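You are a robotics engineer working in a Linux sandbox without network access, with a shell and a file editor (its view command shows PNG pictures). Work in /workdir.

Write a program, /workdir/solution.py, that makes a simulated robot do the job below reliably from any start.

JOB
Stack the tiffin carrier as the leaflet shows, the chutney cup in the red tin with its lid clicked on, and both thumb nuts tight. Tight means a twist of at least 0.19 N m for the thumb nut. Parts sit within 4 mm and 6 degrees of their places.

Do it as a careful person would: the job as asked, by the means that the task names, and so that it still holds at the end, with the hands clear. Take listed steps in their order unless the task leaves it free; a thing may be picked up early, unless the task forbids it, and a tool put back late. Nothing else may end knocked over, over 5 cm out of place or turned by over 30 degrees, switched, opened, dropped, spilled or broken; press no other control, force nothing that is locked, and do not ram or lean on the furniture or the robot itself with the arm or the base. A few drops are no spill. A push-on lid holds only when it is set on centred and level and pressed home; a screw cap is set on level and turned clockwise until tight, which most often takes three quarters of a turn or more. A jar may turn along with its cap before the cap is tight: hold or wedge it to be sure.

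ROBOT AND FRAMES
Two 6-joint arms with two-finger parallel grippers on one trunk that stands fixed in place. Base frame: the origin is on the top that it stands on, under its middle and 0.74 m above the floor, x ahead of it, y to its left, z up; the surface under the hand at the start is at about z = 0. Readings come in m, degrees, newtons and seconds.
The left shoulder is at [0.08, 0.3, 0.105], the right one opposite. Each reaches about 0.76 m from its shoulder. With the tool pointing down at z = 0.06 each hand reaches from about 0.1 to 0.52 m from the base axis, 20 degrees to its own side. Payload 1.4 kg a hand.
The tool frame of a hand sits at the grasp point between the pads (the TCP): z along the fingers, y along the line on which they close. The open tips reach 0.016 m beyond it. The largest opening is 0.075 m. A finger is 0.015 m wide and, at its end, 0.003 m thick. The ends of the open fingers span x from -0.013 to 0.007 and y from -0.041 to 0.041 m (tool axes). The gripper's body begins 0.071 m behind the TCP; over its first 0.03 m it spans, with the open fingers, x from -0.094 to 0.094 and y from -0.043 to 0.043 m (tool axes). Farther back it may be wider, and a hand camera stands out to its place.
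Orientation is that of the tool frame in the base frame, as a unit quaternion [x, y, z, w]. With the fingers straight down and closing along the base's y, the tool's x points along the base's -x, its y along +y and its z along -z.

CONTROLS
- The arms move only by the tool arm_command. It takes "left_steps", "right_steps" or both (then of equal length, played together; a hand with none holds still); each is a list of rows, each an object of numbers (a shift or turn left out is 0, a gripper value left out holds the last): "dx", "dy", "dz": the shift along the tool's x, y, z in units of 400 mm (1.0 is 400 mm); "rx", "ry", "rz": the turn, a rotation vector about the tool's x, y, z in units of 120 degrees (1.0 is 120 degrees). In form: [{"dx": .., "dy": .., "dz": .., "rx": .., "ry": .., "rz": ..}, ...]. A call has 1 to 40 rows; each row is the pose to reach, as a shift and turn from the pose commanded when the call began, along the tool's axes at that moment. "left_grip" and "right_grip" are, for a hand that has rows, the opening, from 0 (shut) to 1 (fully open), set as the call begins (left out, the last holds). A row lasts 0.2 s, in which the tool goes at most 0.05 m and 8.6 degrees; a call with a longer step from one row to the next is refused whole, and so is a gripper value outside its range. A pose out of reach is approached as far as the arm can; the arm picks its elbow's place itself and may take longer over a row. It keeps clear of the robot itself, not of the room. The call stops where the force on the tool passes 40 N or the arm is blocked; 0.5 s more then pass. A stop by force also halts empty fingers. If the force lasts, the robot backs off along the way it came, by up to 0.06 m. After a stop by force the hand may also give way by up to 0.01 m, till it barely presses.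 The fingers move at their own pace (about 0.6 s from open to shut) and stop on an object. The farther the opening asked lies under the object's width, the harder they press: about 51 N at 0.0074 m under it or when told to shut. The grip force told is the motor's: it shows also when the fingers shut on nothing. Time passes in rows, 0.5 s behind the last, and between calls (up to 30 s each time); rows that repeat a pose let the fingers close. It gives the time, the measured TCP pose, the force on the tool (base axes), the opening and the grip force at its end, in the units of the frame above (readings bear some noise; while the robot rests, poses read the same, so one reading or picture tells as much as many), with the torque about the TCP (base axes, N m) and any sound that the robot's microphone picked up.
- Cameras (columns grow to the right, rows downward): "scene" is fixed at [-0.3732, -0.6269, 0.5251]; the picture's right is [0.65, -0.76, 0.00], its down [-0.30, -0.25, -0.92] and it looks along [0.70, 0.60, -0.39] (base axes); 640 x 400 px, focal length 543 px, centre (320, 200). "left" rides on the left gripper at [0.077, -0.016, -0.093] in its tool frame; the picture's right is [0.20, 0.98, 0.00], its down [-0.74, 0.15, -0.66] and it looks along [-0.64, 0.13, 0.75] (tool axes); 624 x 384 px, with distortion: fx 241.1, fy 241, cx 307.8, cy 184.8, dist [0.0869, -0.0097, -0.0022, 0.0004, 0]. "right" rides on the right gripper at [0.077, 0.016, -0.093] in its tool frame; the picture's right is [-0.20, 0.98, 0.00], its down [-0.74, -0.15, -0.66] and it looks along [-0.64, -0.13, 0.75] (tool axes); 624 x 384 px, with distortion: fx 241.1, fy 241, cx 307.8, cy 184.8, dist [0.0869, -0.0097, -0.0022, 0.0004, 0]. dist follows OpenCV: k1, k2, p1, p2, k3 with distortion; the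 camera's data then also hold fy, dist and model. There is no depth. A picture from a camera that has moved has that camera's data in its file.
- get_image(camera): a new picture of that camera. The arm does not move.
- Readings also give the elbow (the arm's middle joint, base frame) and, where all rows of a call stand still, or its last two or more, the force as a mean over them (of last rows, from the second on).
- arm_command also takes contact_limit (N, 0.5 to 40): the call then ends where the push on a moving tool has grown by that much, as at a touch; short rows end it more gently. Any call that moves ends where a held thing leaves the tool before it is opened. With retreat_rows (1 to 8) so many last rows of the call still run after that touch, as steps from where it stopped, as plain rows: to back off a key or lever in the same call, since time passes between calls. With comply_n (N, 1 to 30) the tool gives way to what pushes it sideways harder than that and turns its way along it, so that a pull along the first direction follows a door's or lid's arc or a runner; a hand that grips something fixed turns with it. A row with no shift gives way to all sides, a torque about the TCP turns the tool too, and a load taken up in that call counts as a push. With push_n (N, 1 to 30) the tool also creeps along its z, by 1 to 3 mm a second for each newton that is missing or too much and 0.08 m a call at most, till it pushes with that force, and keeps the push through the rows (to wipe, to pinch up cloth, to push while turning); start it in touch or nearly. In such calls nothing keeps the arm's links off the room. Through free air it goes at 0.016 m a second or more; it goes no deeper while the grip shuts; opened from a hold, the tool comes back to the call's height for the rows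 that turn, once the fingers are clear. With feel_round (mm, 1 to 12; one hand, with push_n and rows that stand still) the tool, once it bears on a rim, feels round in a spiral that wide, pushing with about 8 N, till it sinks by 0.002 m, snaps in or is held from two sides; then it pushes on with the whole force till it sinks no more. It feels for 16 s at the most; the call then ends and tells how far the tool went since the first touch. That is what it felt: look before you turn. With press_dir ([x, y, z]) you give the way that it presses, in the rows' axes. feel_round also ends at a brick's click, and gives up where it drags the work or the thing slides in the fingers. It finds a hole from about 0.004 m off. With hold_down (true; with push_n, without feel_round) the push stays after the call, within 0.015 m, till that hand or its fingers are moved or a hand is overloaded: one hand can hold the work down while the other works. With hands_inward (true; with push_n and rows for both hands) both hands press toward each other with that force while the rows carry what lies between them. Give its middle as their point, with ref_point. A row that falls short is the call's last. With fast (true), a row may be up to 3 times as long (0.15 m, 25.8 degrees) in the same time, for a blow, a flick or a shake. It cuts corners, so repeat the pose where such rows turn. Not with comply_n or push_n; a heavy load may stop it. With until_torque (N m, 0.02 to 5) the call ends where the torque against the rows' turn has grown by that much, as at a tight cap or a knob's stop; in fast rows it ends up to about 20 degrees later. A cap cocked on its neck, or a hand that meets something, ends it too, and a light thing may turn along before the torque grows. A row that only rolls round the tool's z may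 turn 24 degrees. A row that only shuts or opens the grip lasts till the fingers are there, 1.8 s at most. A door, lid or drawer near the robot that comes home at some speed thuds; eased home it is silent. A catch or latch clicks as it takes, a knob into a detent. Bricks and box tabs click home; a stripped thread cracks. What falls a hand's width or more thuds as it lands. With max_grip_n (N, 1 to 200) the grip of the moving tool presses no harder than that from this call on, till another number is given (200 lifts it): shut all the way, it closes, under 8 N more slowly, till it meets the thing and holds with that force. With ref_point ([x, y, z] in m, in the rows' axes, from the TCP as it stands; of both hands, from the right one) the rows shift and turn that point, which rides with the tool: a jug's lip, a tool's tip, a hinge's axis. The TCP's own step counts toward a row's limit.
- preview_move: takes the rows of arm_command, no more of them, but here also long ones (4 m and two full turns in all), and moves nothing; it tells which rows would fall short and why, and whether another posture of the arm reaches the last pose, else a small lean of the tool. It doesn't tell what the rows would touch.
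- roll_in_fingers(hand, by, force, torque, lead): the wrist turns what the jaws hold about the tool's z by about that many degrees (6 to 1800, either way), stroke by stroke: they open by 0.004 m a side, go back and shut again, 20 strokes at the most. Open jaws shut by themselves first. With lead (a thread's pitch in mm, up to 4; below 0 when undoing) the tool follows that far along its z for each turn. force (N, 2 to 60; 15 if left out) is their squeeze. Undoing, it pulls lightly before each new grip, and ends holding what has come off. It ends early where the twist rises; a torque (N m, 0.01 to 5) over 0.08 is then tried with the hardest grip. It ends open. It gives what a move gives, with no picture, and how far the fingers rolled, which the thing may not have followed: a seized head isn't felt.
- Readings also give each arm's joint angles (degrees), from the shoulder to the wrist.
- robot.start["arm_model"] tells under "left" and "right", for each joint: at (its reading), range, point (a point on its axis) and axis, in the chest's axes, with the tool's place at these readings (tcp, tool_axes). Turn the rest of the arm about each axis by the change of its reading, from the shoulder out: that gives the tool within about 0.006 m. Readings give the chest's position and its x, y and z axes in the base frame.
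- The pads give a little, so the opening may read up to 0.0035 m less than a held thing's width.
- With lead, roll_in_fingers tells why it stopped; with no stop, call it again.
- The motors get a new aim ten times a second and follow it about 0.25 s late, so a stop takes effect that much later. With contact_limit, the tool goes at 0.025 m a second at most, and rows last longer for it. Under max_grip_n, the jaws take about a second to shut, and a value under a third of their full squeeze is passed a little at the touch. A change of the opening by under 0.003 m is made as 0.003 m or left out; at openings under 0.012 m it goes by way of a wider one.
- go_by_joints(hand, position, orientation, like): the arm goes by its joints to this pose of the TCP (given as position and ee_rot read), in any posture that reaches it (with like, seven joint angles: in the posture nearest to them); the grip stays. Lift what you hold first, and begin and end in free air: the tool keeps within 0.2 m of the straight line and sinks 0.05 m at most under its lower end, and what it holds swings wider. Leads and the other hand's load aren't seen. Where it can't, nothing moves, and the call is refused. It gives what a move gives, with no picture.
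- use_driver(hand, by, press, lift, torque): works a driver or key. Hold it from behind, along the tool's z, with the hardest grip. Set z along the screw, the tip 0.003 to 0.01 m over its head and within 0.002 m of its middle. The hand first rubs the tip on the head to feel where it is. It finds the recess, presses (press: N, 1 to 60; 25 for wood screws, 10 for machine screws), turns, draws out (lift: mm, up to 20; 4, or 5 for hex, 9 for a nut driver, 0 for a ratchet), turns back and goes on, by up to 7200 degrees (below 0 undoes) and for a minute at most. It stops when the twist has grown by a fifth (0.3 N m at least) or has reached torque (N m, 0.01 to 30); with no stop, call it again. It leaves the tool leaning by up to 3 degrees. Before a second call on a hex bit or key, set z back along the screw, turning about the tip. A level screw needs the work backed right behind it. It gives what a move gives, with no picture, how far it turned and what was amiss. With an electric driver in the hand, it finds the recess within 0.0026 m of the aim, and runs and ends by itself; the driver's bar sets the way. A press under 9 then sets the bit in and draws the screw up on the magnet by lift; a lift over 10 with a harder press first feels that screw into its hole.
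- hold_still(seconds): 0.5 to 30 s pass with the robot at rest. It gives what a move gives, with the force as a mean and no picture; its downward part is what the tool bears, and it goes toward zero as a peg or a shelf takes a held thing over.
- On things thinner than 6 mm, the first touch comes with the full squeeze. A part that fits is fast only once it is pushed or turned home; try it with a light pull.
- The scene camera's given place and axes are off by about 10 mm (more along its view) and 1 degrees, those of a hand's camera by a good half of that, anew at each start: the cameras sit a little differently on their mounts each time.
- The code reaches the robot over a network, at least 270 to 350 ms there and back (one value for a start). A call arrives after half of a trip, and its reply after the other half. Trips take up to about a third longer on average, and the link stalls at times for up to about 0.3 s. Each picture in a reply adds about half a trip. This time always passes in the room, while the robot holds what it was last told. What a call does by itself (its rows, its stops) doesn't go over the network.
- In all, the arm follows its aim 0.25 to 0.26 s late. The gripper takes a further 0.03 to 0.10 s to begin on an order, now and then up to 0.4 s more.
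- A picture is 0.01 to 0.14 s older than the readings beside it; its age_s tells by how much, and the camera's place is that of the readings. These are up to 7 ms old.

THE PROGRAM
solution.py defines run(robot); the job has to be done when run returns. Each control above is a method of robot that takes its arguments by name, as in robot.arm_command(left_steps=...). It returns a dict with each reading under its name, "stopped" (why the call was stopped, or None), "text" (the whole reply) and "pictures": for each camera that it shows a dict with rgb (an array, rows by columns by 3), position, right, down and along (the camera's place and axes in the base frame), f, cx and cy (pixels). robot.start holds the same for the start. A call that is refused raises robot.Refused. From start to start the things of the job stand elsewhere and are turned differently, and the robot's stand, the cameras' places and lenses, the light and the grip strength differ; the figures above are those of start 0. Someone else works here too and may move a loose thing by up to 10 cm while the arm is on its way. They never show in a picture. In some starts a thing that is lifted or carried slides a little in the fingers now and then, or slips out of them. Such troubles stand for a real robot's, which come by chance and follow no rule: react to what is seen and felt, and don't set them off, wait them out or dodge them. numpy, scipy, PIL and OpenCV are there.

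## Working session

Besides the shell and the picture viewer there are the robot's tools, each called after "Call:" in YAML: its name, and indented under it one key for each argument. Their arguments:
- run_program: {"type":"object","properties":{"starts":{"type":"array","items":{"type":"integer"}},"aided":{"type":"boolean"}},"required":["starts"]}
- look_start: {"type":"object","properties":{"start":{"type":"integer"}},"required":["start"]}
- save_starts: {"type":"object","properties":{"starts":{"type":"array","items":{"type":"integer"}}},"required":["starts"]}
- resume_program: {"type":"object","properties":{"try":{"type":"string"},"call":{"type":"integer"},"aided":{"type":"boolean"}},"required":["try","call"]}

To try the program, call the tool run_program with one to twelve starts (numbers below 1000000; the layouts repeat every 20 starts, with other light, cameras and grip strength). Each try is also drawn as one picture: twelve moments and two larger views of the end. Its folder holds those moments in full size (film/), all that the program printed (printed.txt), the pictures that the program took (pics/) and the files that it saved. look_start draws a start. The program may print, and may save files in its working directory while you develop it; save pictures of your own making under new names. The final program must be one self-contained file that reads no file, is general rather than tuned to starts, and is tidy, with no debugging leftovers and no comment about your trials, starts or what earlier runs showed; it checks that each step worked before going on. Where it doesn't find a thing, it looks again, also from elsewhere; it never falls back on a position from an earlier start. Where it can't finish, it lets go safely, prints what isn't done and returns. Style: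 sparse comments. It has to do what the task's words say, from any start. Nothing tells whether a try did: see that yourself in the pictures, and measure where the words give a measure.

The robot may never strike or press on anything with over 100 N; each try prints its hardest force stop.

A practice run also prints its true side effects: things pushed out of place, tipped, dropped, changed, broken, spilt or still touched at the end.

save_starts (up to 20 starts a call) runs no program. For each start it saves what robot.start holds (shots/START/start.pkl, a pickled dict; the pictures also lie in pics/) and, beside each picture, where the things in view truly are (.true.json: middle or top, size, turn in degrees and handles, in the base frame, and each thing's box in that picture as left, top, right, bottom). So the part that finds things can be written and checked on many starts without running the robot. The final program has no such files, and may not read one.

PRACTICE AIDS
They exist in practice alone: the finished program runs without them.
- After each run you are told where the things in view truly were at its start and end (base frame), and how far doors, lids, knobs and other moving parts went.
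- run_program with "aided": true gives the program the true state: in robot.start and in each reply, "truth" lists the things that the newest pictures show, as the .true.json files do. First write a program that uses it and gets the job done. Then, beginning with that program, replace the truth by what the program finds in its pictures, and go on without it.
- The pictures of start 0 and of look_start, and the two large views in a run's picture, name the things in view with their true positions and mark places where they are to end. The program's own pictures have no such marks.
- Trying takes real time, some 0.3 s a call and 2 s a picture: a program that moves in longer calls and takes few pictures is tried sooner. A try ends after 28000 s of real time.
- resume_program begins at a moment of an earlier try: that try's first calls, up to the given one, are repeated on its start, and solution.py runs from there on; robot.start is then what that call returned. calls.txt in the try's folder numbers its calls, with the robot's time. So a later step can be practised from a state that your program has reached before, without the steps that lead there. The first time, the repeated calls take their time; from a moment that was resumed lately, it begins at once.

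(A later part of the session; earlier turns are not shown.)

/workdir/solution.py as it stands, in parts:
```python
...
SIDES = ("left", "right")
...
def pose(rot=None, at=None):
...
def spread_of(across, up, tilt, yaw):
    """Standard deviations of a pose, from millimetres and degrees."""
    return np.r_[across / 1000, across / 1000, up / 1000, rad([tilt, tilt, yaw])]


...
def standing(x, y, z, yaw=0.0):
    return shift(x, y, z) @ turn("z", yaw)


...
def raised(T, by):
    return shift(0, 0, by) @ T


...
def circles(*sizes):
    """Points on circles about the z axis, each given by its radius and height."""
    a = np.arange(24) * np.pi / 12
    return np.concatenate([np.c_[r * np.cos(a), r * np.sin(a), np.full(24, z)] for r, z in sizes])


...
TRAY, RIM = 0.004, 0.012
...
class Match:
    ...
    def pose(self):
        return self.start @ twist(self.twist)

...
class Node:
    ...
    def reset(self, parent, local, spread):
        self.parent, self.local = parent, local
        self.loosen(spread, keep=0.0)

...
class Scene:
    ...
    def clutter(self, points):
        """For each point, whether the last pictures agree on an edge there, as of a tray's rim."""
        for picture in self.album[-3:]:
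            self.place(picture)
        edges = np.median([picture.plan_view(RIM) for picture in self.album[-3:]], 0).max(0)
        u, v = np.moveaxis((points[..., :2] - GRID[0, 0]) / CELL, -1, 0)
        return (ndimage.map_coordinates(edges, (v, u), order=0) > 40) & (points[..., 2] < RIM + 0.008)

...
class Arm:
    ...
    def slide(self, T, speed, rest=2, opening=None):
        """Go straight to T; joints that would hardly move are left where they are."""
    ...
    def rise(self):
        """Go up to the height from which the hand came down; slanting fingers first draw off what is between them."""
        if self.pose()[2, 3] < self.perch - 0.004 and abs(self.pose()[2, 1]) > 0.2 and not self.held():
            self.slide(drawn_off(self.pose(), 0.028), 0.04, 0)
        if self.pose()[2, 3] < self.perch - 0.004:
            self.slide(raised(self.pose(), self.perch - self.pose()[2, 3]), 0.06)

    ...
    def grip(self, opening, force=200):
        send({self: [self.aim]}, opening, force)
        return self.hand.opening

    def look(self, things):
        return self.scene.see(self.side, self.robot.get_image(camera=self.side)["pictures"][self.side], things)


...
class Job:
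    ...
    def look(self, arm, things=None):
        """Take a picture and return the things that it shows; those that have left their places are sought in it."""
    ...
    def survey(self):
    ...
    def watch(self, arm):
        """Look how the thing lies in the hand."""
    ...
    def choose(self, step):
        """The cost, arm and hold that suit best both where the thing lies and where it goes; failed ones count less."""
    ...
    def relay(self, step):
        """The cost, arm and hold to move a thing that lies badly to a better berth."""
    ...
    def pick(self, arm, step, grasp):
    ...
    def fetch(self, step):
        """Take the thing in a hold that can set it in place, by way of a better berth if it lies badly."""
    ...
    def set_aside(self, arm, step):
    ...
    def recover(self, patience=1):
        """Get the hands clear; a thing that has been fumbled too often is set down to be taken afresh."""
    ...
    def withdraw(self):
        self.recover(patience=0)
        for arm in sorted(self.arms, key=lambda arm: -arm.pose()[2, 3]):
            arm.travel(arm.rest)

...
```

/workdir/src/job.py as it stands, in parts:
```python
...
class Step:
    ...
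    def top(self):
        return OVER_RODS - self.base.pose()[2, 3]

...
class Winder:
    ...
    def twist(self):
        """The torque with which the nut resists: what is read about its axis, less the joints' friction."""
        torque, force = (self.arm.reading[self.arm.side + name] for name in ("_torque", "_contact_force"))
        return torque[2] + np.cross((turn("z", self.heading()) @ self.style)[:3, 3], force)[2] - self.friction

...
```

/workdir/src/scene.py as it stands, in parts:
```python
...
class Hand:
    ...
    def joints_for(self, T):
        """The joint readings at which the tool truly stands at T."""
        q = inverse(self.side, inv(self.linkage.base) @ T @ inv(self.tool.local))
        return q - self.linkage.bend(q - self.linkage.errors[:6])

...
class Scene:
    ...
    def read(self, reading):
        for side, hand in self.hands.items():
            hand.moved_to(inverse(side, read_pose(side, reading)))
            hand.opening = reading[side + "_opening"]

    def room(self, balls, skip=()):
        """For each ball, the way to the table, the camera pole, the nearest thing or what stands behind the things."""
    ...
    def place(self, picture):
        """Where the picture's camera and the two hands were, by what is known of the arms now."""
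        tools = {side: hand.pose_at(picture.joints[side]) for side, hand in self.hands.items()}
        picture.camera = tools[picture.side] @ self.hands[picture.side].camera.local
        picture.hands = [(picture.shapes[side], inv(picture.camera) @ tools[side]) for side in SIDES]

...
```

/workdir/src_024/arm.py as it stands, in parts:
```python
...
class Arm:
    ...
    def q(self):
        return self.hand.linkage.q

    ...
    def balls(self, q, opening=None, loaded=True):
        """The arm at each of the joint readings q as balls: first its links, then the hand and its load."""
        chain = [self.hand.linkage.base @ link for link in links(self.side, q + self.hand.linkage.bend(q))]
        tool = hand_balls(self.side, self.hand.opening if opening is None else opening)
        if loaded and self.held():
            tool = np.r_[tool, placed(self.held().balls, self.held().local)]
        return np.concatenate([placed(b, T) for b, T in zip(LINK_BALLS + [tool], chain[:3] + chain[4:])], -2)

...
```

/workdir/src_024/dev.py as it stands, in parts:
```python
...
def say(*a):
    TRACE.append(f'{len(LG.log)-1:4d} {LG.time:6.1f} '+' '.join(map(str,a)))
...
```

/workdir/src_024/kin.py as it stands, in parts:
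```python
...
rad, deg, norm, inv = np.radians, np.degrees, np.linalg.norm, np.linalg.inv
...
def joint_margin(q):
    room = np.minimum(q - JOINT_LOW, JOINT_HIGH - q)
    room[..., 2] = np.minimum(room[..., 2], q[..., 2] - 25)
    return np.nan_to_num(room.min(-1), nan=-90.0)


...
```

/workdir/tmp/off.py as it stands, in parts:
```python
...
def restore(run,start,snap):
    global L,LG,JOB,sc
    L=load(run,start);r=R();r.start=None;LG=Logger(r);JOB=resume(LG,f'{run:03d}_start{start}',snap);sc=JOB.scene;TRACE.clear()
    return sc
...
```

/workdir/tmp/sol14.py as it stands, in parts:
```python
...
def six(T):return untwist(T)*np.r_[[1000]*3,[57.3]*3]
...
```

```bash
cd /workdir; export OMP_NUM_THREADS=1; cat build.sh; cat > tmp/rimtest.py <<'E'
def main(robot):
    global JOB
    JOB=job=Job(robot);sc=job.scene;job.survey()
    def rimness(st):
        return sc.clutter(st.thing.pose()[:3,3]*(1,1,0)+circles((.018,0))).mean()
    steps=sorted([s for s in job.steps[-2:] if s.thing.known],key=rimness)[::-1]
    def attempt(f):
        for k in range(4):
            try:
                if k:job.recover()
                return f()
            except Setback as e:say('setback',e);print('setback',e)
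    for n,step in enumerate(steps[:1]):
        th=step.thing;sc.focus=[th]
        def direct():
            cost,arm,g=job.choose(step);say('note direct',arm.side,cost);job.pick(arm,step,g)
            T=raised(arm.pose(),TRAY-.001-th.pose()[2,3]);arm.slide(raised(T,.01),.04);job.watch(arm);arm.slide(T,.02);arm.grip(step.hold.gape-.006)
            th.reset(None,standing(*th.pose()[:2,3],TRAY),spread_of(2,1,1,0));arm.rise();job.look(arm)
        attempt(direct);step.tried=dict.fromkeys(SIDES,0)
        keep=step.snags.copy();step.snags[:,:-4]=True
        def shallow():
            cost,arm,g=job.relay(step);say('note shallow',arm.side,cost);job.pick(arm,step,g);job.set_aside(arm,step)
        attempt(shallow);step.snags=keep
        def again():
            arm=job.fetch(step);say('note again',arm.side);job.set_aside(arm,step)
        attempt(again)
    job.withdraw()
E
sh build.sh tmp/rimtest.py; tail -5 solution.py
```

```text
cd /workdir/src; cat kin.py shapes.py things.py picture.py track.py scene.py arm.py plan.py job.py dev.py $@ > ../solution.py; python -c "import ast;ast.parse(open('/workdir/solution.py').read())"
    for a,v in zip(JOB.arms,d['arms']):vars(a).update(v)
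    return JOB
def main(robot):
    global JOB
    JOB=Job(robot);JOB.run()
cat: tmp/rimtest.py: No such file or directory
```

Call:
run_program:
  starts: [7,2,4,10]
  aided: true

```text
start 7: the program ran to its end; ended at 1769 s after 730 calls; force stops 0; side effects: none; picture: runs/025_start7/film.png
truly, at the start (base frame, m): tiffin frame middle [0.325, -0.129, 0.106], turned 149.0 degrees; green tiffin tin middle [0.392, -0.52, 0.028], turned -86.0 degrees; blue tiffin tin middle [0.248, 0.17, 0.028], turned -95.0 degrees; yellow tiffin tin middle [0.241, -0.383, 0.028], turned 78.0 degrees; red tiffin tin middle [0.392, 0.17, 0.028], turned -84.0 degrees; chutney cup middle [0.442, 0.03, 0.016], turned -26.0 degrees; tiffin lid middle [0.415, -0.351, 0.017], turned 179.0 degrees; tiffin handle middle [0.238, -0.548, 0.025], turned 137.0 degrees; chutney cup lid middle [0.335, 0.035, 0.009], turned -90.0 degrees; thumb nut middle [0.253, 0.002, 0.011], turned 100.0 degrees; thumb nut middle [0.187, 0.02, 0.011], turned -168.0 degrees; large tiffin tray middle [0.32, -0.43, 0.006], turned -90.0 degrees; small tiffin tray middle [0.32, 0.125, 0.006], turned -90.0 degrees; tiffin leaflet middle [0.594, 0.117, 0.133], turned -91.0 degrees; roti cloth middle [0.156, 0.581, 0.013], its own corners [[0.08, 0.586, 0.001], [0.156, 0.628, 0.001], [0.282, 0.632, 0.001], [0.169, 0.53, 0.001]], 30% lying open
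truly, at the end (base frame, m): tiffin frame middle [0.311, -0.131, 0.106], turned 142.0 degrees; green tiffin tin middle [0.31, -0.131, 0.029], turned -38.0 degrees; blue tiffin tin middle [0.311, -0.132, 0.071], turned -38.0 degrees; yellow tiffin tin middle [0.31, -0.133, 0.113], turned 142.0 degrees; red tiffin tin middle [0.31, -0.131, 0.155], turned -38.0 degrees; tiffin lid middle [0.309, -0.131, 0.186], turned -38.0 degrees; tiffin handle middle [0.309, -0.132, 0.218], turned 142.0 degrees; thumb nut middle [0.259, -0.09, 0.209], turned 39.0 degrees; thumb nut middle [0.362, -0.172, 0.209], turned -119.0 degrees; large tiffin tray middle [0.32, -0.43, 0.006], turned -90.0 degrees; roti cloth middle [0.156, 0.581, 0.013], its own corners [[0.08, 0.586, 0.001], [0.156, 0.628, 0.001], [0.282, 0.632, 0.001], [0.169, 0.53, 0.001]], 30% lying open; small tiffin tray middle [0.32, 0.125, 0.006], turned -90.0 degrees
The carrier is stacked, the cup's lid has clicked, and the nuts took 0.52 and 0.28 N m.

start 2: the program ran to its end; ended at 1583 s after 633 calls; force stops 0; side effects: none; picture: runs/025_start2/film.png
truly, at the start (base frame, m): tiffin frame middle [0.407, 0.02, 0.106], turned -110.0 degrees; green tiffin tin middle [0.442, -0.37, 0.028], turned -86.0 degrees; blue tiffin tin middle [0.298, 0.32, 0.028], turned -95.0 degrees; yellow tiffin tin middle [0.298, -0.192, 0.028], turned -93.0 degrees; red tiffin tin middle [0.442, 0.32, 0.028], turned -84.0 degrees; chutney cup middle [0.478, 0.192, 0.016], turned -63.0 degrees; tiffin lid middle [0.442, -0.192, 0.017], turned -94.0 degrees; tiffin handle middle [0.298, -0.37, 0.025], turned -82.0 degrees; chutney cup lid middle [0.385, 0.185, 0.009], turned -90.0 degrees; thumb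 nut middle [0.284, 0.207, 0.011], turned -80.0 degrees; thumb nut middle [0.24, 0.162, 0.011], turned -81.0 degrees; small tiffin tray middle [0.37, 0.275, 0.006], turned -90.0 degrees; large tiffin tray middle [0.37, -0.28, 0.006], turned -90.0 degrees; tiffin leaflet middle [0.64, 0.29, 0.133], turned -90.0 degrees
truly, at the end (base frame, m): tiffin frame middle [0.402, 0.006, 0.106], turned -122.0 degrees; green tiffin tin middle [0.403, 0.005, 0.029], turned -123.0 degrees; blue tiffin tin middle [0.403, 0.006, 0.071], turned -123.0 degrees; yellow tiffin tin middle [0.401, 0.006, 0.113], turned -123.0 degrees; red tiffin tin middle [0.402, 0.005, 0.155], turned -122.0 degrees; tiffin lid middle [0.401, 0.007, 0.186], turned -122.0 degrees; tiffin handle middle [0.401, 0.006, 0.218], turned 58.0 degrees; thumb nut middle [0.367, -0.05, 0.209], turned -171.0 degrees; thumb nut middle [0.438, 0.062, 0.209], turned -178.0 degrees; small tiffin tray middle [0.37, 0.275, 0.006], turned -90.0 degrees; large tiffin tray middle [0.37, -0.28, 0.006], turned -90.0 degrees; roti cloth middle [0.206, 0.731, 0.013], its own corners [[0.13, 0.736, 0.001], [0.206, 0.778, 0.001], [0.332, 0.782, 0.001], [0.219, 0.68, 0.001]], 30% lying open
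Setback: the hand can't get to the second thumb nut.
Setback: the hand can't get to the second thumb nut.
The carrier is stacked, the cup's lid has clicked, and the nuts took 0.31 and 0.39 N m.

start 4: the program ran to its end; ended at 1561 s after 649 calls; force stops 0; side effects: none; picture: runs/025_start4/film.png
truly, at the start (base frame, m): tiffin frame middle [0.266, -0.07, 0.106], turned 79.0 degrees; green tiffin tin middle [0.342, -0.47, 0.028], turned -86.0 degrees; blue tiffin tin middle [0.198, 0.22, 0.028], turned -95.0 degrees; yellow tiffin tin middle [0.198, -0.292, 0.028], turned -93.0 degrees; red tiffin tin middle [0.342, 0.22, 0.028], turned -84.0 degrees; chutney cup middle [0.365, 0.085, 0.016], turned -90.0 degrees; tiffin lid middle [0.342, -0.292, 0.017], turned -94.0 degrees; tiffin handle middle [0.198, -0.47, 0.025], turned -82.0 degrees; chutney cup lid middle [0.294, 0.076, 0.009], turned 77.0 degrees; thumb nut middle [0.217, 0.113, 0.011], turned 170.0 degrees; thumb nut middle [0.142, 0.064, 0.011], turned -123.0 degrees; tiffin leaflet middle [0.54, 0.238, 0.133], turned -92.0 degrees; large tiffin tray middle [0.27, -0.38, 0.006], turned -90.0 degrees; small tiffin tray middle [0.27, 0.175, 0.006], turned -90.0 degrees
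truly, at the end (base frame, m): tiffin frame middle [0.271, -0.071, 0.106], turned 74.0 degrees; green tiffin tin middle [0.271, -0.071, 0.029], turned -106.0 degrees; blue tiffin tin middle [0.271, -0.071, 0.071], turned -107.0 degrees; yellow tiffin tin middle [0.271, -0.071, 0.113], turned -106.0 degrees; red tiffin tin middle [0.27, -0.073, 0.155], turned -106.0 degrees; tiffin lid middle [0.271, -0.072, 0.186], turned -106.0 degrees; tiffin handle middle [0.271, -0.072, 0.218], turned 73.0 degrees; thumb nut middle [0.253, -0.135, 0.209], turned 59.0 degrees; thumb nut middle [0.289, -0.008, 0.209], turned -164.0 degrees; large tiffin tray middle [0.27, -0.38, 0.006], turned -90.0 degrees; roti cloth middle [0.106, 0.631, 0.013], its own corners [[0.03, 0.636, 0.001], [0.106, 0.678, 0.001], [0.232, 0.682, 0.001], [0.119, 0.58, 0.001]], 30% lying open; small tiffin tray middle [0.27, 0.175, 0.006], turned -90.0 degrees; tiffin leaflet middle [0.54, 0.238, 0.133], turned -92.0 degrees
Setback: the blue tin can't be set in place as it is held.
Setback: the blue tin can't be set in place as it is held.
Setback: the blue tin can't be set in place as it is held.
Setback: the blue tin can't be set in place as it is held.
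Setback: the blue tin can't be set in place as it is held.
Setback: the blue tin can't be set in place as it is held.
The carrier is stacked, the cup's lid has clicked, and the nuts took 0.39 and 0.30 N m.

start 10: the program ran to its end; ended at 1775 s after 723 calls; force stops 0; side effects: none; picture: runs/025_start10/film.png
truly, at the start (base frame, m): tiffin frame middle [0.399, -0.034, 0.106], turned 92.0 degrees; green tiffin tin middle [0.442, -0.42, 0.028], turned -86.0 degrees; blue tiffin tin middle [0.298, 0.27, 0.028], turned -95.0 degrees; yellow tiffin tin middle [0.298, -0.242, 0.028], turned -93.0 degrees; red tiffin tin middle [0.442, 0.27, 0.028], turned -84.0 degrees; chutney cup middle [0.465, 0.135, 0.016], turned -90.0 degrees; tiffin lid middle [0.464, -0.258, 0.017], turned -12.0 degrees; tiffin handle middle [0.314, -0.413, 0.025], turned -57.0 degrees; chutney cup lid middle [0.385, 0.135, 0.009], turned -90.0 degrees; thumb nut middle [0.32, 0.135, 0.011], turned -90.0 degrees; thumb nut middle [0.24, 0.144, 0.011], turned -145.0 degrees; large tiffin tray middle [0.37, -0.33, 0.006], turned -90.0 degrees; small tiffin tray middle [0.37, 0.225, 0.006], turned -90.0 degrees; tiffin leaflet middle [0.641, 0.329, 0.133], turned -90.0 degrees
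truly, at the end (base frame, m): tiffin frame middle [0.412, -0.025, 0.106], turned 68.0 degrees; green tiffin tin middle [0.411, -0.024, 0.029], turned -112.0 degrees; blue tiffin tin middle [0.413, -0.024, 0.071], turned -112.0 degrees; yellow tiffin tin middle [0.413, -0.024, 0.113], turned -112.0 degrees; red tiffin tin middle [0.413, -0.025, 0.155], turned -111.0 degrees; tiffin lid middle [0.412, -0.026, 0.186], turned -112.0 degrees; tiffin handle middle [0.412, -0.026, 0.218], turned 68.0 degrees; thumb nut middle [0.387, -0.086, 0.209], turned -99.0 degrees; thumb nut middle [0.437, 0.036, 0.209], turned 93.0 degrees; large tiffin tray middle [0.37, -0.33, 0.006], turned -90.0 degrees; small tiffin tray middle [0.37, 0.225, 0.006], turned -90.0 degrees
The carrier is stacked, the cup's lid has clicked, and the nuts took 0.33 and 0.37 N m.
```

```bash
cd /workdir; cp -r src src_025; awk '/SNAP blue/,/SNAP yellow/' runs/025_start4/trace.txt | grep -v "play\|miss\|vantage" | cut -c1-190 | head -70
```

```text
  71  217.6 SNAP blue tin 71
  71  217.6 choose blue tin [np.float64(3.76), np.float64(5.08)]
  77  240.9 grasp left blue tin off [-1.3  0.1 -0.3  0.3  0.1 -0. ] lean 50 open 23.9 [197.7 217.6   4.4  85.2   0.5] [198, 220, 4, 52, -95, 0]
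  80  244.2 lifted left blue tin off [ 2.1 -1.8 -3.4 -3.2 -0.5 -3.3] lean 50 open 4.0 [200.1 218.3  54.2  80.6   0.4] [200, 221, 53, 102, -97, 0]
  80  244.2 setback the blue tin can't be set in place as it is held
  80  244.2 setback the blue tin can't be set in place as it is held
  86  256.3 choose blue tin [np.float64(3.86), np.float64(5.25)]
  94  274.1 grasp left blue tin off [ 0.1 -0.8 -0.4  0.  -0.  -0.2] lean 50 open 23.9 [200.1 221.7   4.3  91.8   0.5] [200, 224, 4, 52, -89, 0]
  97  277.5 lifted left blue tin off [ 1.7 -1.6 -1.2 -2.1  0.1 -2.7] lean 50 open 4.2 [203.5 223.3  56.6  88.4   0.2] [204, 227, 55, 105, -92, 1]
  97  277.5 setback the blue tin can't be set in place as it is held
  97  277.5 setback the blue tin can't be set in place as it is held
 103  288.6 choose blue tin [np.float64(4.85), np.float64(5.26)]
 109  301.8 grasp left blue tin off [ 0.2 -1.4  0.2 -0.1  0.  -0. ] lean 50 open 24.1 [200.5 222.2   4.3  90.3   0.5] [201, 225, 4, 52, -90, 0]
 112  305.2 lifted left blue tin off [ 1.5 -1.7 -0.2 -1.6  0.3 -1.7] lean 50 open 4.2 [201.1 223.   56.4  87.8   0.7] [202, 227, 54, 104, -92, 0]
 112  305.2 setback the blue tin can't be set in place as it is held
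 112  305.2 setback the blue tin can't be set in place as it is held
 118  316.9 choose blue tin [np.float64(5.95), np.float64(5.25)]
 118  316.9 relay blue tin [np.float64(1.55), np.float64(5.46)]
 124  341.6 grasp left blue tin off [ 1.1  0.8  0.1 -0.2 -0.1  0.1] lean 5 open 24.1 [200.7 221.7   4.2  90.3   0.5] [201, 225, 4, 52, -90, 0]
 127  345.1 lifted left blue tin off [ 0.7  0.1 -0.7  0.7 -0.2 -2.2] lean 5 open 3.6 [202.4 223.3  55.8  88.1   0.7] [202, 226, 55, 105, -92, 1]
 133  357.0 choose blue tin [np.float64(5.55), np.float64(5.17)]
 141  382.6 grasp right blue tin off [ 0.5  0.3  0.7 -0.3 -0.1  0.1] lean 35 open 24.4 [198.9 219.8   5.2  60.    0.8] [200, 222, 4, 52, -120, 0]
 144  386.0 lifted right blue tin off [ 0.5  1.3  1.6  0.6  0.3 -1.1] lean 35 open 3.6 [198.6 217.5  54.9  59.4   2. ] [199, 219, 49, 101, -120, 1]
 148  401.2 inspect blue tin rel [ -1.2  -0.4 222.6  -0.1   0.7   0.3] sd [0.7 0.5 0.6 0.3 0.3 0.4] keys [  1.    0.7 223.5 221.8] | est [267.9 -73.4 222.9  79.6   0.9] [266, -72, 221, 271, 
 152  408.5 inspect blue tin rel [ -1.6  -1.9 182.3  -0.2   0.7   0.5] sd [0.6 0.5 0.6 0.3 0.3 0.3] keys [  2.6   1.7 183.1 181.5] | est [269.  -73.9 182.5  79.8   0.9] [267, -72, 181, 231, 
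 155  413.8 inspect blue tin rel [ -1.1  -1.2 182.6  -0.2   0.2  -0.2] sd [0.5 0.5 0.6 0.2 0.3 0.3] keys [  1.3   1.6 182.8 182.3] | est [268.3 -73.2 182.8  79.1   0.4] [267, -72, 182, 230, 
 158  423.6 jump left blue tin [-0.9 -4.5 -1.7 -0.1  0.4  1.1] 0.6 0.7
 158  423.6 inspect blue tin rel [ -2.9  -2.6 181.2  -0.3   0.7   0.8] sd [1.1 1.6 1.2 1.1 0.9 1.8] keys [  4.1   2.9 182.  180.4] | est [269.4 -75.1 181.5  80.1   0.8] [266, -72, 182, 230, 
 161  428.8 inspect blue tin rel [ -0.4   0.6 183.8  -0.4  -0.3  -0.7] sd [0.6 0.6 0.4 0.3 0.3 0.5] keys [  1.8   0.6 183.4 184.2] | est [266.8 -72.1 184.1  78.6   0.2] [265, -70, 182, 233, 
 164  434.4 inspect blue tin rel [ -0.6   0.7 183.4  -0.2   0.    0.1] sd [0.5 0.5 0.4 0.3 0.2 0.4] keys [  0.9   1.1 183.4 183.3] | est [266.7 -72.4 183.6  79.4   0.3] [265, -70, 183, 232, 
 167  439.8 inspect blue tin rel [ -0.6   0.9 183.7   0.    0.2   0.5] sd [0.5 0.5 0.4 0.3 0.2 0.4] keys [  0.6   1.5 183.9 183.5] | est [266.5 -72.3 184.   79.7   0.6] [265, -70, 183, 232, 
 170  445.1 inspect blue tin rel [  0.4   0.6 183.    0.3   0.1  -0.1] sd [0.5 0.5 0.4 0.2 0.2 0.4] keys [  0.6   0.5 183.1 182.9] | est [267.  -71.4 183.2  79.2   0.8] [265, -69, 182, 232, 
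 173  450.3 inspect blue tin rel [ -0.2   1.1 166.7   0.2   0.1  -0. ] sd [0.6 0.7 0.4 0.3 0.3 0.5] keys [  1.    0.9 166.8 166.5] | est [266.4 -71.9 166.9  79.1   0.7] [265, -69, 165, 215, 
 177  458.6 inspect blue tin rel [ 0.7 -0.3 47.5  0.4 -0.9 -0.1] sd [1.  0.6 0.7 0.4 0.3 0.6] keys [ 0.4  0.7 46.5 48.5] | est [267.  -71.8  47.8  78.8   1.1] [266, -69, 47, 97, -101, 1] | b
 182  467.8 inspect blue tin rel [ 0.7 -0.1 47.  -0.   0.3  0. ] sd [1.2 0.6 0.8 0.4 0.4 1.5] keys [ 0.8  0.8 47.3 46.7] | est [266.9 -71.7  47.2  79.1   0.6] [266, -68, 47, 95, -101, 0] | b
 184  475.8 inspect blue tin rel [ 1.  -0.2 47.2  0.   0.3  0.2] sd [0.6 0.5 0.6 0.3 0.3 0.7] keys [ 1.2  1.1 47.5 46.9] | est [267.6 -71.5  47.5  79.5   0.6] [266, -68, 47, 95, -101, 0] | b
 184  475.8 SNAP yellow tin 184
```

```bash
cd /workdir; grep "SNAP\|wound\|twisted\|note" runs/025_start10/trace.txt | sed 's/F\[[^]]*\]//g' | cut -c1-200 | tail -90 | awk '{$1=$1};1' | sed 's/ o [0-9.]* g [0-9]*//g'
```

```text
33 104.9 SNAP green tin 33
77 231.9 SNAP blue tin 77
126 359.9 SNAP yellow tin 126
185 494.6 SNAP red tin 185
236 618.9 SNAP chutney cup 236
281 709.4 SNAP cup lid 281
335 837.5 SNAP tiffin lid 335
385 951.3 SNAP handle 385
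437 1060.8 SNAP first thumb nut 437
473 1164.1 note first stroke 80.0
480 1180.3 SNAP second thumb nut 480
511 1252.6 note first stroke 75.0
516 1262.7 SNAP tightening the nuts 516
523 1280.9 note sweeps [(0.066, -5, -100, 60), (-0.066, -280, -375, 35)]
535 1313.9 wound l h 207.1 [393, 35, 208, 222, 43, 0] Tz 0.11 r h 207.2 [401, -97, 208, 222, 165, 0] Tz 0.06 | frame [397. -34.1 0.7 91.2 0.8] [397, -31, 0, 213, 94, 0
538 1323.9 wound l h 206.9 [396, 37, 207, 222, -47, 0] Tz 0.04 r h 206.9 [400, -95, 207, 222, 64, 0] Tz 0.09 | frame [400. -31.5 0.7 90.3 0.8] [398, -29, 0, 213, 92, 0
541 1334.2 wound l h 206.6 [404, 37, 207, 222, -139, 0] Tz 0.03 r h 206.7 [399, -95, 207, 222, -39, 0] Tz 0.14 | frame [403.2 -28.8 0.6 86.5 0.8] [401, -28, 0, 213, 88,
544 1344.2 wound l h 206.4 [401, 41, 207, 221, 135, 0] Tz 0.05 r h 206.5 [399, -91, 207, 221, -132, 0] Tz 0.10 | frame [403.2 -29.2 0.6 86. 0.8] [400, -25, 0, 213, 89,
547 1354.2 wound l h 206.1 [410, 41, 207, 221, 43, 0] Tz 0.07 r h 206.2 [398, -91, 207, 221, 130, 0] Tz 0.11 | frame [404.4 -26.2 0.6 82.7 0.8] [404, -25, 0, 213, 85, 0]
547 1354.2 note put back [[-16.0, -7.0, 0.0], [3.0, -8.0, 0.0]]
554 1366.0 wound l h 206.3 [404, 41, 207, 221, 55, 0] Tz 0.08 r h 206.2 [397, -90, 207, 221, 130, 0] Tz -0.02 | frame [401.1 -26.6 0.6 86.6 0.8] [401, -24, 0, 213, 87, 0]
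557 1376.9 wound l h 206.0 [399, 41, 206, 221, -29, 0] Tz 0.06 r h 205.9 [398, -91, 206, 221, 34, 0] Tz 0.12 | frame [401.2 -25.1 0.6 86.6 0.8] [398, -25, 0, 213, 89, 0
560 1387.3 wound l h 205.7 [412, 38, 206, 221, -124, 0] Tz 0.07 r h 205.7 [395, -93, 206, 221, -69, 0] Tz 0.08 | frame [404.4 -25.2 0.5 81.8 0.8] [403, -27, 0, 213, 83,
563 1397.6 wound l h 205.5 [419, 40, 206, 220, 140, 0] Tz 0.07 r h 205.4 [392, -89, 206, 220, -159, 0] Tz 0.08 | frame [407.8 -26.2 0.5 78. 0.8] [406, -25, 0, 213, 79,
563 1397.6 note put back [[-25.0, -6.0, 0.0], [5.0, -9.0, 0.0]]
570 1409.5 wound l h 205.5 [405, 39, 206, 220, 142, 0] Tz 0.01 r h 205.4 [394, -93, 206, 220, -159, 0] Tz 0.02 | frame [399.8 -29.2 0.5 84.8 0.8] [399, -27, 0, 213, 85, 0
573 1420.4 wound l h 205.2 [397, 40, 206, 220, 45, 0] Tz 0.06 r h 205.1 [395, -92, 206, 220, 106, 0] Tz 0.12 | frame [397.2 -28.6 0.6 84.8 0.8] [396, -26, 0, 213, 89, 0]
576 1430.4 wound l h 205.0 [405, 38, 206, 221, -49, 0] Tz 0.06 r h 204.9 [393, -93, 205, 220, 7, 1] Tz 0.08 | frame [402. -26.9 0.5 82.6 0.8] [398, -27, 0, 214, 85, 0]
579 1440.6 wound l h 204.6 [417, 37, 205, 220, -138, 0] Tz 0.07 r h 204.5 [391, -92, 205, 220, -86, 0] Tz 0.07 | frame [403.2 -27. 0.5 77.3 0.8] [404, -27, 0, 213, 79,
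579 1440.6 note put back [[-21.0, -5.0, 0.0], [10.0, -8.0, 0.0]]
586 1453.0 wound l h 204.7 [405, 37, 205, 220, -132, 0] Tz 0.04 r h 204.6 [392, -94, 205, 219, -86, 0] Tz 0.00 | frame [397.4 -30.2 0.5 84. 0.8] [398, -29, 0, 213, 85, 0
589 1464.0 wound l h 204.5 [399, 39, 205, 219, 134, 0] Tz 0.06 r h 204.3 [391, -93, 205, 219, 178, 0] Tz 0.09 | frame [397.6 -29.2 0.5 83.9 0.8] [395, -27, 0, 213, 87,
592 1474.1 wound l h 204.2 [408, 37, 205, 219, 44, 0] Tz 0.07 r h 204.0 [391, -94, 204, 219, 77, 0] Tz 0.08 | frame [399.6 -27.6 0.5 78.6 0.8] [399, -28, 0, 213, 82, 0]
595 1484.1 wound l h 203.9 [424, 33, 204, 219, -59, 0] Tz 0.06 r h 203.9 [389, -95, 204, 219, -24, 0] Tz 0.11 | frame [404.6 -29.6 0.4 74.4 0.7] [406, -31, 0, 213, 75,
595 1484.1 note put back [[-25.0, -2.0, 0.0], [12.0, -6.0, 0.0]]
602 1495.8 wound l h 203.9 [410, 33, 204, 219, -53, 0] Tz 0.05 r h 203.9 [390, -98, 204, 219, -25, 0] Tz -0.06 | frame [399.7 -33.7 0.4 80.8 0.7] [400, -33, 0, 213, 81, 0
605 1506.6 wound l h 203.6 [401, 37, 204, 219, -137, 0] Tz 0.07 r h 203.6 [392, -95, 204, 218, -120, 0] Tz 0.10 | frame [397.8 -33.3 0.5 80.9 0.7] [396, -29, 0, 213, 86,
608 1516.7 wound l h 203.4 [413, 34, 205, 219, 129, 1] Tz 0.03 r h 203.3 [393, -96, 204, 219, 133, 1] Tz 0.10 | frame [403.6 -29.6 0.4 76.9 0.7] [402, -30, 0, 214, 81,
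611 1526.8 wound l h 203.0 [425, 33, 204, 218, 42, 0] Tz 0.04 r h 203.0 [389, -93, 203, 218, 27, 0] Tz 0.10 | frame [406.7 -30.8 0.4 72.8 0.7] [407, -30, 0, 213, 74, 0]
611 1526.8 note put back [[-29.0, 0.0, 0.0], [12.0, -6.0, 0.0]]
618 1538.7 wound l h 203.2 [407, 36, 204, 218, 47, 0] Tz 0.01 r h 202.9 [391, -95, 203, 218, 32, 0] Tz -0.03 | frame [399.4 -30.7 0.3 83.2 0.7] [399, -30, 0, 213, 83, 0]
621 1549.5 wound l h 202.9 [402, 39, 203, 218, -49, 0] Tz 0.05 r h 202.5 [393, -93, 203, 218, -62, 0] Tz 0.13 | frame [399.9 -29.4 0.3 81.6 0.7] [397, -27, 0, 213, 86,
624 1559.5 wound l h 202.6 [414, 37, 203, 218, -138, 0] Tz 0.10 r h 202.4 [391, -93, 203, 217, -159, 0] Tz 0.08 | frame [403.1 -27.4 0.3 78. 0.7] [403, -28, 0, 213, 80
627 1569.6 wound l h 202.3 [422, 35, 203, 218, 139, 0] Tz 0.09 r h 202.2 [391, -93, 203, 217, 97, 0] Tz 0.08 | frame [408.1 -29.6 0.3 74.4 0.7] [406, -28, 0, 214, 76, 0
627 1569.6 note put back [[-29.0, -2.0, 0.0], [9.0, -7.0, 0.0]]
634 1581.3 wound l h 202.5 [405, 37, 203, 217, 141, 0] Tz -0.03 r h 202.0 [392, -94, 203, 217, 97, 0] Tz -0.04 | frame [399.6 -30.6 0.3 84.2 0.7] [399, -29, 0, 213, 84, 0
637 1592.1 wound l h 202.3 [403, 41, 203, 217, 45, 0] Tz 0.07 r h 202.0 [393, -91, 203, 217, 99, 0] Tz -0.05 | frame [398.5 -29.1 0.3 83.2 0.7] [398, -25, 0, 213, 86, 0]
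644 1607.7 note friction [[0.08, 0.08, 0.13], [0.11, 0.09, 0.06]]
650 1620.7 note twisted l by 34 at -39 tw 0.01 sur 0.00 h 202.2 Tz 0.10 | helper Tz 0.01
651 1623.8 note twisted l by 34 at -73 tw -0.01 sur 0.00 h 202.1 Tz 0.06 | helper Tz 0.00
652 1626.7 note twisted l by 27 at -100 tw 0.04 sur 0.00 h 202.0 Tz 0.10 | helper Tz 0.01
657 1637.7 note twisted l by 31 at -35 tw 0.02 sur 0.00 h 201.9 Tz 0.11 | helper Tz -0.04
658 1640.8 note twisted l by 31 at -65 tw 0.03 sur 0.00 h 201.8 Tz 0.11 | helper Tz 0.02
659 1643.9 note twisted l by 31 at -95 tw 0.05 sur 0.00 h 201.7 Tz 0.11 | helper Tz 0.01
664 1654.9 note twisted l by 30 at -33 tw 0.06 sur 0.00 h 201.6 Tz 0.15 | helper Tz -0.03
665 1657.8 note twisted l by 29 at -60 tw 0.12 sur 0.00 h 201.6 Tz 0.20 | helper Tz -0.01
666 1660.5 note twisted l by 22 at -81 tw 0.16 sur 0.00 h 201.5 Tz 0.24 | helper Tz -0.02
667 1663.1 note twisted l by 16 at -96 tw 0.16 sur 0.00 h 201.5 Tz 0.23 | helper Tz -0.02
672 1673.1 note twisted l by 16 at -19 tw 0.23 sur 0.01 h 201.4 Tz 0.31 | helper Tz 0.04
673 1675.2 note twisted l by 8 at -26 tw 0.22 sur 0.01 h 201.4 Tz 0.31 | helper Tz 0.00
674 1677.3 note twisted l by 8 at -31 tw 0.26 sur 0.05 h 201.4 Tz 0.35 | helper Tz -0.03
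675 1679.4 note twisted l by 8 at -37 tw 0.19 sur 0.05 h 201.4 Tz 0.29 | helper Tz 0.01
676 1681.5 note twisted l by 8 at -43 tw 0.31 sur 0.14 h 201.4 Tz 0.39 | helper Tz -0.03
677 1681.5 note truth [429, 39, 202, 216, 101, 0] [393, -88, 203, 217, 103, 0] [411, -25, 0, 213, 74, 0]
683 1694.5 note twisted r by 35 at -315 tw 0.07 sur 0.00 h 201.8 Tz 0.15 | helper Tz 0.13
684 1697.5 note twisted r by 27 at -341 tw 0.08 sur 0.00 h 201.7 Tz 0.16 | helper Tz 0.10
685 1700.4 note twisted r by 26 at -367 tw 0.09 sur 0.00 h 201.7 Tz 0.16 | helper Tz 0.09
686 1702.5 note twisted r by 8 at -374 tw 0.08 sur 0.00 h 201.7 Tz 0.15 | helper Tz 0.10
691 1713.3 note twisted r by 25 at -304 tw 0.08 sur 0.00 h 201.5 Tz 0.16 | helper Tz 0.09
692 1716.2 note twisted r by 25 at -328 tw 0.13 sur 0.00 h 201.5 Tz 0.21 | helper Tz 0.11
693 1718.9 note twisted r by 20 at -347 tw 0.15 sur 0.00 h 201.4 Tz 0.23 | helper Tz 0.02
694 1721.4 note twisted r by 17 at -363 tw 0.20 sur 0.00 h 201.4 Tz 0.27 | helper Tz 0.02
695 1723.7 note twisted r by 11 at -373 tw 0.24 sur 0.02 h 201.3 Tz 0.31 | helper Tz 0.05
700 1733.6 note twisted r by 8 at -286 tw 0.27 sur 0.07 h 201.3 Tz 0.34 | helper Tz 0.03
701 1733.6 note truth [429, 38, 202, 216, 99, 0] [390, -88, 202, 217, -89, 0] [410, -25, 0, 213, 73, 0]
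704 1739.1 note twisted l by 8 at -50 tw 0.37 sur 0.15 h 201.4 Tz 0.45 | helper Tz 0.01
705 1739.1 note truth [436, 37, 202, 216, 94, 0] [388, -86, 202, 217, -93, 0] [412, -24, 0, 213, 69, 0]
708 1744.1 note twisted r by 8 at -293 tw 0.33 sur 0.11 h 201.3 Tz 0.40 | helper Tz 0.15
709 1744.1 note truth [436, 36, 202, 216, 93, 0] [387, -86, 202, 217, -99, 0] [412, -25, 0, 213, 68, 0]
718 1755.9 wound l h 201.3 [437, 36, 202, 216, 93, 0] Tz 0.03 r h 201.3 [387, -86, 202, 217, -99, 0] Tz 0.02 | frame [411.2 -25.1 0.1 67.9 0.7] [412, -25, 0, 213, 68, 0]
```

```bash
cd /workdir; awk '/SNAP second/,/SNAP tighten/' runs/025_start2/trace.txt | grep -v "play\|miss\|vantage\|inspect" | cut -c1-190; for s in 7 2 4; do echo == $s; grep -A1 -B1 "put back" runs/025_start$s/trace.txt | grep "put back"; grep "wound\|note truth\|put back" runs/025_start$s/trace.txt | sed 's/.*frame \[[^]]*\] //; s/.*note truth.*\] \[/T[/; s/.*put back.*/PB/' | sed 's/, 0, 21[34],//; s/, [01]\]/]/' | tr '\n' ' '; echo; done; for r in 023_start41 023_start49 023_start57; do echo == $r; grep "wound\|note truth\|put back" runs/$r/trace.txt | sed 's/.*frame \[[^]]*\] //; s/.*note truth.*\] \[/T[/; s/.*put back.*/PB/' | sed 's/, 0, 21[34],//; s/, [01]\]/]/' | tr '\n' ' '; echo; done; grep "twisted" runs/025_start7/trace.txt | sed 's/F\[[^]]*\]//g' | cut -c1-120 | tail -22
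```

```text
 430 1058.1 SNAP second thumb nut 430
 430 1058.1 choose second thumb nut [np.float64(1.94), np.float64(9.94)]
 437 1080.3 grasp left second thumb nut off [-3.8  1.7 -4.  -0.6 -0.4  0.2] lean 35 open 41.7 [241.5 162.5   5.8  -0.    0.2] [240, 162, 4, 19, -81, 0]
 437 1080.3 setback the hand can't get to the second thumb nut
 438 1083.0 choose second thumb nut [np.float64(3.5), np.float64(10.32)]
 440 1086.7 jump left frame [-3.5 -1.5  1.2  0.6 -0.3  0.4] 0.36 0.59
 445 1098.9 grasp left second thumb nut off [-4.5  1.9 -3.3 -0.4 -0.1  0.4] lean 40 open 41.7 [240.8 162.8   5.7  -0.    0.2] [240, 162, 4, 19, -81, 0]
 445 1098.9 setback the hand can't get to the second thumb nut
 446 1101.6 choose second thumb nut [np.float64(6.71), np.float64(8.9)]
 449 1118.4 jump left frame [ 3.3 -2.4  0.8  0.3  0.4  1.6] 0.52 0.69
 454 1132.6 grasp left second thumb nut off [ 0.  -0.2 -0.6  0.2 -0.1 -0. ] lean 40 open 41.7 [242.8 161.6   5.7  -0.    0.3] [240, 162, 4, 19, -81, 0]
 457 1137.2 lifted left second thumb nut off [ 0.5 -0.6 -0.2 -0.  -0.4  0.2] lean 40 open 24.8 [242.1 164.   89.5  -0.    0.8] [239, 164, 87, 102, -81, 0]
 474 1169.3 note first stroke 85.0
 479 1179.4 SNAP tightening the nuts 479
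== 7
 568 1406.5 note put back [[17.0, 2.0, 0.0], [20.0, 7.0, 0.0]]
 593 1472.0 note put back [[16.0, 2.0, 0.0], [18.0, 5.0, 0.0]]
 609 1511.6 note put back [[15.0, 1.0, 0.0], [17.0, 4.0, 0.0]]
 626 1551.7 note put back [[16.0, 2.0, 0.0], [18.0, 5.0, 0.0]]
[326, -127 150] [323, -129 151] [322, -128 149] [319, -130 149] [317, -129 147] [316, -129 148] [316, -129 148] [313, -130 148] [310, -130 147] [309, -131 148] [308, -130 147] PB [317, -131 152] [315, -131 151] [314, -130 150] [312, -130 150] [312, -130 150] [311, -130 149] [310, -129 149] PB [316, -132 154] [314, -130 152] [312, -127 148] [310, -127 148] PB [316, -127 150] [315, -128 150] [311, -130 150] [310, -129 150] PB [317, -129 152] [316, -129 151] [315, -128 150] [313, -129 151] [313, -129 151] [312, -130 152] T[310, -128 148] T[310, -129 147] T[312, -129 144] T[311, -131 142] [311, -131 142] 
== 2
 542 1380.7 note put back [[9.0, 13.0, 0.0], [2.0, 17.0, 0.0]]
[404, 14 -114] [404, 13 -115] [403, 11 -114] [404, 10 -114] [402, 9 -114] [402, 9 -114] [403, 8 -113] [402, 7 -113] [402, 6 -112] [401, 7 -113] [402, 6 -112] [402, 5 -111] [402, 4 -111] [401, 3 -111] [400, 3 -112] [401, 2 -112] [401, 1 -111] PB [404, 11 -112] [404, 11 -113] [404, 10 -112] [403, 10 -112] [402, 7 -113] [405, 7 -112] T[405, 8 -114] T[404, 7 -118] T[404, 7 -118] T[402, 6 -122] [402, 6 -122] 
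== 4
[264, -70 79] [264, -71 81] [264, -71 82] [264, -71 81] [265, -70 81] [265, -70 80] [265, -69 80] [265, -69 80] [264, -68 81] [265, -71 80] [265, -71 81] [265, -71 81] [266, -70 81] [265, -71 82] [266, -71 82] [265, -72 81] [265, -70 83] [266, -71 83] [267, -71 82] [266, -72 81] T[271, -72 78] T[270, -73 76] T[271, -71 74] T[271, -71 74] [271, -71 74] 
== 023_start41
[427, -72 178] [427, -74 180] [426, -74 180] [425, -76 -180] [424, -76 -180] [423, -78 -179] [422, -78 180] [422, -79 -179] PB [422, -78 -180] [421, -80 -179] [420, -82 -178] [419, -81 -179] PB [420, -80 -178] [421, -82 -177] [420, -83 -176] [419, -82 -176] PB [419, -76 180] [419, -76 -180] [418, -77 -180] [418, -77 -180] PB [418, -76 180] [417, -78 -179] [417, -78 -179] [416, -79 -179] PB [418, -77 -180] [418, -79 -178] [417, -78 -179] [417, -79 -178] PB [418, -77 -179] [418, -79 -179] [417, -80 -178] [417, -79 -178] PB [418, -76 180] [418, -77 -179] [418, -78 -180] [418, -77 -180] PB [418, -76 179] [418, -78 -179] [417, -78 -180] [416, -79 -179] PB [416, -77 179] [415, -78 -180] [416, -80 -179] [417, -83 -178] PB [418, -79 -180] [418, -81 -179] [417, -81 -179] [417, -82 -178] PB [419, -80 -179] [418, -80 -179] [419, -81 -178] [419, -82 -178] PB [419, -78 -180] [418, -78 -180] [417, -78 180] [416, -79 -180] PB [419, -78 -180] [417, -77 180] [417, -77 179] [417, -77 179] PB [418, -77 179] [418, -78 179] [418, -77 179] [418, -77 179] PB [420, -77 -179] [419, -77 180] [419, -76 179] T[419, -72 174] T[419, -73 172] T[419, -72 171] T[418, -73 170] [418, -73 170] 
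== 023_start49
[288, 21 -8] [286, 18 -9] [283, 17 -12] [280, 17 -12] [279, 17 -13] PB [284, 16 -9] [281, 14 -9] [278, 15 -12] [278, 15 -11] PB [283, 14 -7] [280, 14 -9] [278, 15 -10] [277, 15 -10] PB [281, 14 -7] [279, 14 -8] [278, 15 -9] [276, 14 -10] PB [279, 14 -7] [277, 14 -8] [276, 15 -9] [274, 17 -11] PB [279, 15 -6] [278, 15 -8] [276, 16 -9] [275, 16 -9] PB [280, 16 -6] [278, 16 -7] [278, 16 -7] [277, 16 -8] PB [281, 15 -4] [280, 14 -5] [277, 16 -7] [276, 16 -7] PB [279, 17 -6] [278, 17 -7] [278, 18 -8] [278, 19 -9] PB [281, 18 -5] [281, 19 -6] T[282, 20 -9] T[279, 12 -15] T[279, 16 -20] T[279, 13 -22] [279, 13 -22] 
== 023_start57
[243, -192 176] [242, -192 176] [242, -193 178] [241, -193 178] [241, -193 179] [240, -194 178] [240, -194 179] [240, -194 178] [240, -194 179] [240, -194 178] [240, -194 178] [240, -194 177] [240, -195 177] [240, -194 176] [240, -195 176] [240, -195 176] [240, -195 177] [240, -195 177] [240, -195 177] [240, -195 176] [240, -195 177] [240, -195 177] [238, -196 178] [239, -197 178] [239, -196 177] [240, -197 176] [240, -197 176] [240, -197 175] [240, -197 175] [240, -197 175] [240, -196 176] [240, -196 177] [239, -197 178] [239, -196 177] [239, -196 177] [238, -196 176] [237, -197 178] [237, -196 176] [237, -196 176] [237, -196 176] [238, -196 176] [237, -197 176] [237, -197 178] [236, -197 177] [236, -198 178] [234, -198 178] [234, -196 176] T[234, -195 177] T[230, -195 173] T[231, -195 173] T[229, -196 171] [229, -196 171] 
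 668 1650.9 note twisted l by 27 at -67 tw 0.07 sur 0.00 h 201.9  Tz 0.13 o 24.8 g 60 | helper  Tz 0.00 o 25.9 g 6
 669 1653.9 note twisted l by 27 at -93 tw 0.18 sur 0.00 h 201.8  Tz 0.23 o 24.7 g 60 | helper  Tz 0.02 o 25.9 g 6
 670 1656.1 note twisted l by 14 at -105 tw 0.17 sur 0.00 h 201.8  Tz 0.22 o 24.7 g 60 | helper  Tz -0.03 o 25.9 g 7
 671 1658.2 note twisted l by 10 at -114 tw 0.20 sur 0.00 h 201.8  Tz 0.24 o 24.7 g 60 | helper  Tz -0.03 o 25.9 g 7
 676 1667.5 note twisted l by 11 at -49 tw 0.23 sur 0.01 h 201.8  Tz 0.29 o 24.8 g 60 | helper  Tz 0.01 o 25.9 g 6
 677 1669.5 note twisted l by 8 at -55 tw 0.25 sur 0.04 h 201.8  Tz 0.31 o 24.7 g 60 | helper  Tz 0.02 o 25.9 g 6
 678 1671.5 note twisted l by 8 at -61 tw 0.27 sur 0.10 h 201.7  Tz 0.34 o 24.7 g 60 | helper  Tz 0.03 o 25.9 g 6
 685 1683.0 note twisted r by 34 at -309 tw 0.04 sur 0.00 h 202.1  Tz 0.10 o 24.7 g 60 | helper  Tz 0.11 o 25.4 g 10
 686 1686.1 note twisted r by 31 at -339 tw 0.09 sur 0.00 h 202.0  Tz 0.15 o 24.7 g 60 | helper  Tz 0.07 o 25.4 g 10
 687 1688.4 note twisted r by 11 at -349 tw 0.11 sur 0.00 h 202.0  Tz 0.17 o 24.7 g 60 | helper  Tz 0.04 o 25.4 g 10
 692 1698.2 note twisted r by 23 at -298 tw 0.11 sur 0.00 h 202.0  Tz 0.16 o 24.7 g 60 | helper  Tz -0.02 o 25.4 g 10
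 693 1700.9 note twisted r by 23 at -320 tw 0.13 sur 0.00 h 202.0  Tz 0.19 o 24.7 g 60 | helper  Tz 0.02 o 25.4 g 10
 694 1703.3 note twisted r by 20 at -339 tw 0.13 sur 0.00 h 201.9  Tz 0.19 o 24.7 g 60 | helper  Tz 0.05 o 25.4 g 10
 695 1705.6 note twisted r by 11 at -349 tw 0.15 sur 0.00 h 201.9  Tz 0.21 o 24.7 g 60 | helper  Tz 0.03 o 25.4 g 10
 700 1715.2 note twisted r by 18 at -292 tw 0.18 sur 0.00 h 201.9  Tz 0.23 o 24.7 g 60 | helper  Tz -0.08 o 25.4 g 10
 701 1717.5 note twisted r by 14 at -306 tw 0.25 sur 0.03 h 201.9  Tz 0.30 o 24.7 g 60 | helper  Tz -0.04 o 25.4 g 10
 702 1719.5 note twisted r by 8 at -313 tw 0.22 sur 0.03 h 201.8  Tz 0.28 o 24.7 g 60 | helper  Tz 0.03 o 25.4 g 10
 703 1721.5 note twisted r by 8 at -321 tw 0.26 sur 0.07 h 201.8  Tz 0.32 o 24.7 g 60 | helper  Tz -0.03 o 25.4 g 10
 707 1726.7 note twisted l by 8 at -67 tw 0.52 sur 0.30 h 201.7  Tz 0.58 o 24.7 g 56 | helper  Tz -0.05 o 25.4 g 10
 714 1737.1 note twisted r by 8 at -282 tw 0.24 sur 0.02 h 201.8  Tz 0.29 o 25.6 g 60 | helper  Tz -0.01 o 25.4 g 10
 715 1739.2 note twisted r by 8 at -290 tw -0.03 sur 0.02 h 201.8  Tz 0.02 o 24.7 g 60 | helper  Tz 0.12 o 25.4 g 10
 716 1741.3 note twisted r by 8 at -297 tw 0.28 sur 0.07 h 201.8  Tz 0.33 o 24.7 g 60 | helper  Tz 0.00 o 25.4 g 9
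```

```bash
cd /workdir; export OMP_NUM_THREADS=1; cat > tmp/q.py <<'E'
exec(open('tmp/off.py').read())
restore(25,4,71);job=JOB;step=job.steps[1];arm=job.arms[0];sc.read(L[70][2] if 'left_position' in L[70][2] else L[69][2])
cost,a,g=job.choose(step);print(cost,a.side,six(g))
def why(local):
    for spin in step.spins:
        T=step.place(step.seat,spin)@inv(local);q=arm.hand.joints_for(T);q2=arm.hand.joints_for(raised(T,step.top()-step.seat))
        if np.isfinite(q).all():
            r=arm.room(arm.balls(q[None],step.hold.loose,False),[step.thing],arm.other.rest)[0]
            print('  spin',spin,q.round(),q2.round(),'margin',joint_margin(q).round(1),joint_margin(q2).round(1),'room',(r.min()*1000).round(1),r.argmin(),len(r))
why(inv(g))
for off in ([2.1,-1.8,-3.4,-3.2,-.5,-3.3],[1.5,-1.7,-.2,-1.6,.3,-1.7]):
    why(inv(g@twist(np.array(off)/np.r_[[1000]*3,[57.3]*3])))
E
python tmp/q.py
```

```text
3.759139622787557 left [   4.1  -53.9   40.2 -163.1    0.    76.1]
  spin 0 [-45.  20.  99.  26.  39.  42.] [-45.  24.  51.  69.  39.  42.] margin 48.6 18.7 room 3.4 64 72
  spin 0 [-46.  17. 103.  21.  37.  37.] [-46.  20.  58.  64.  37.  37.] margin 50.8 24.4 room -2.5 64 72
  spin 0 [-46.  18. 101.  24.  38.  39.] [-46.  22.  54.  67.  38.  39.] margin 50.2 21.3 room 0.0 64 72
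```

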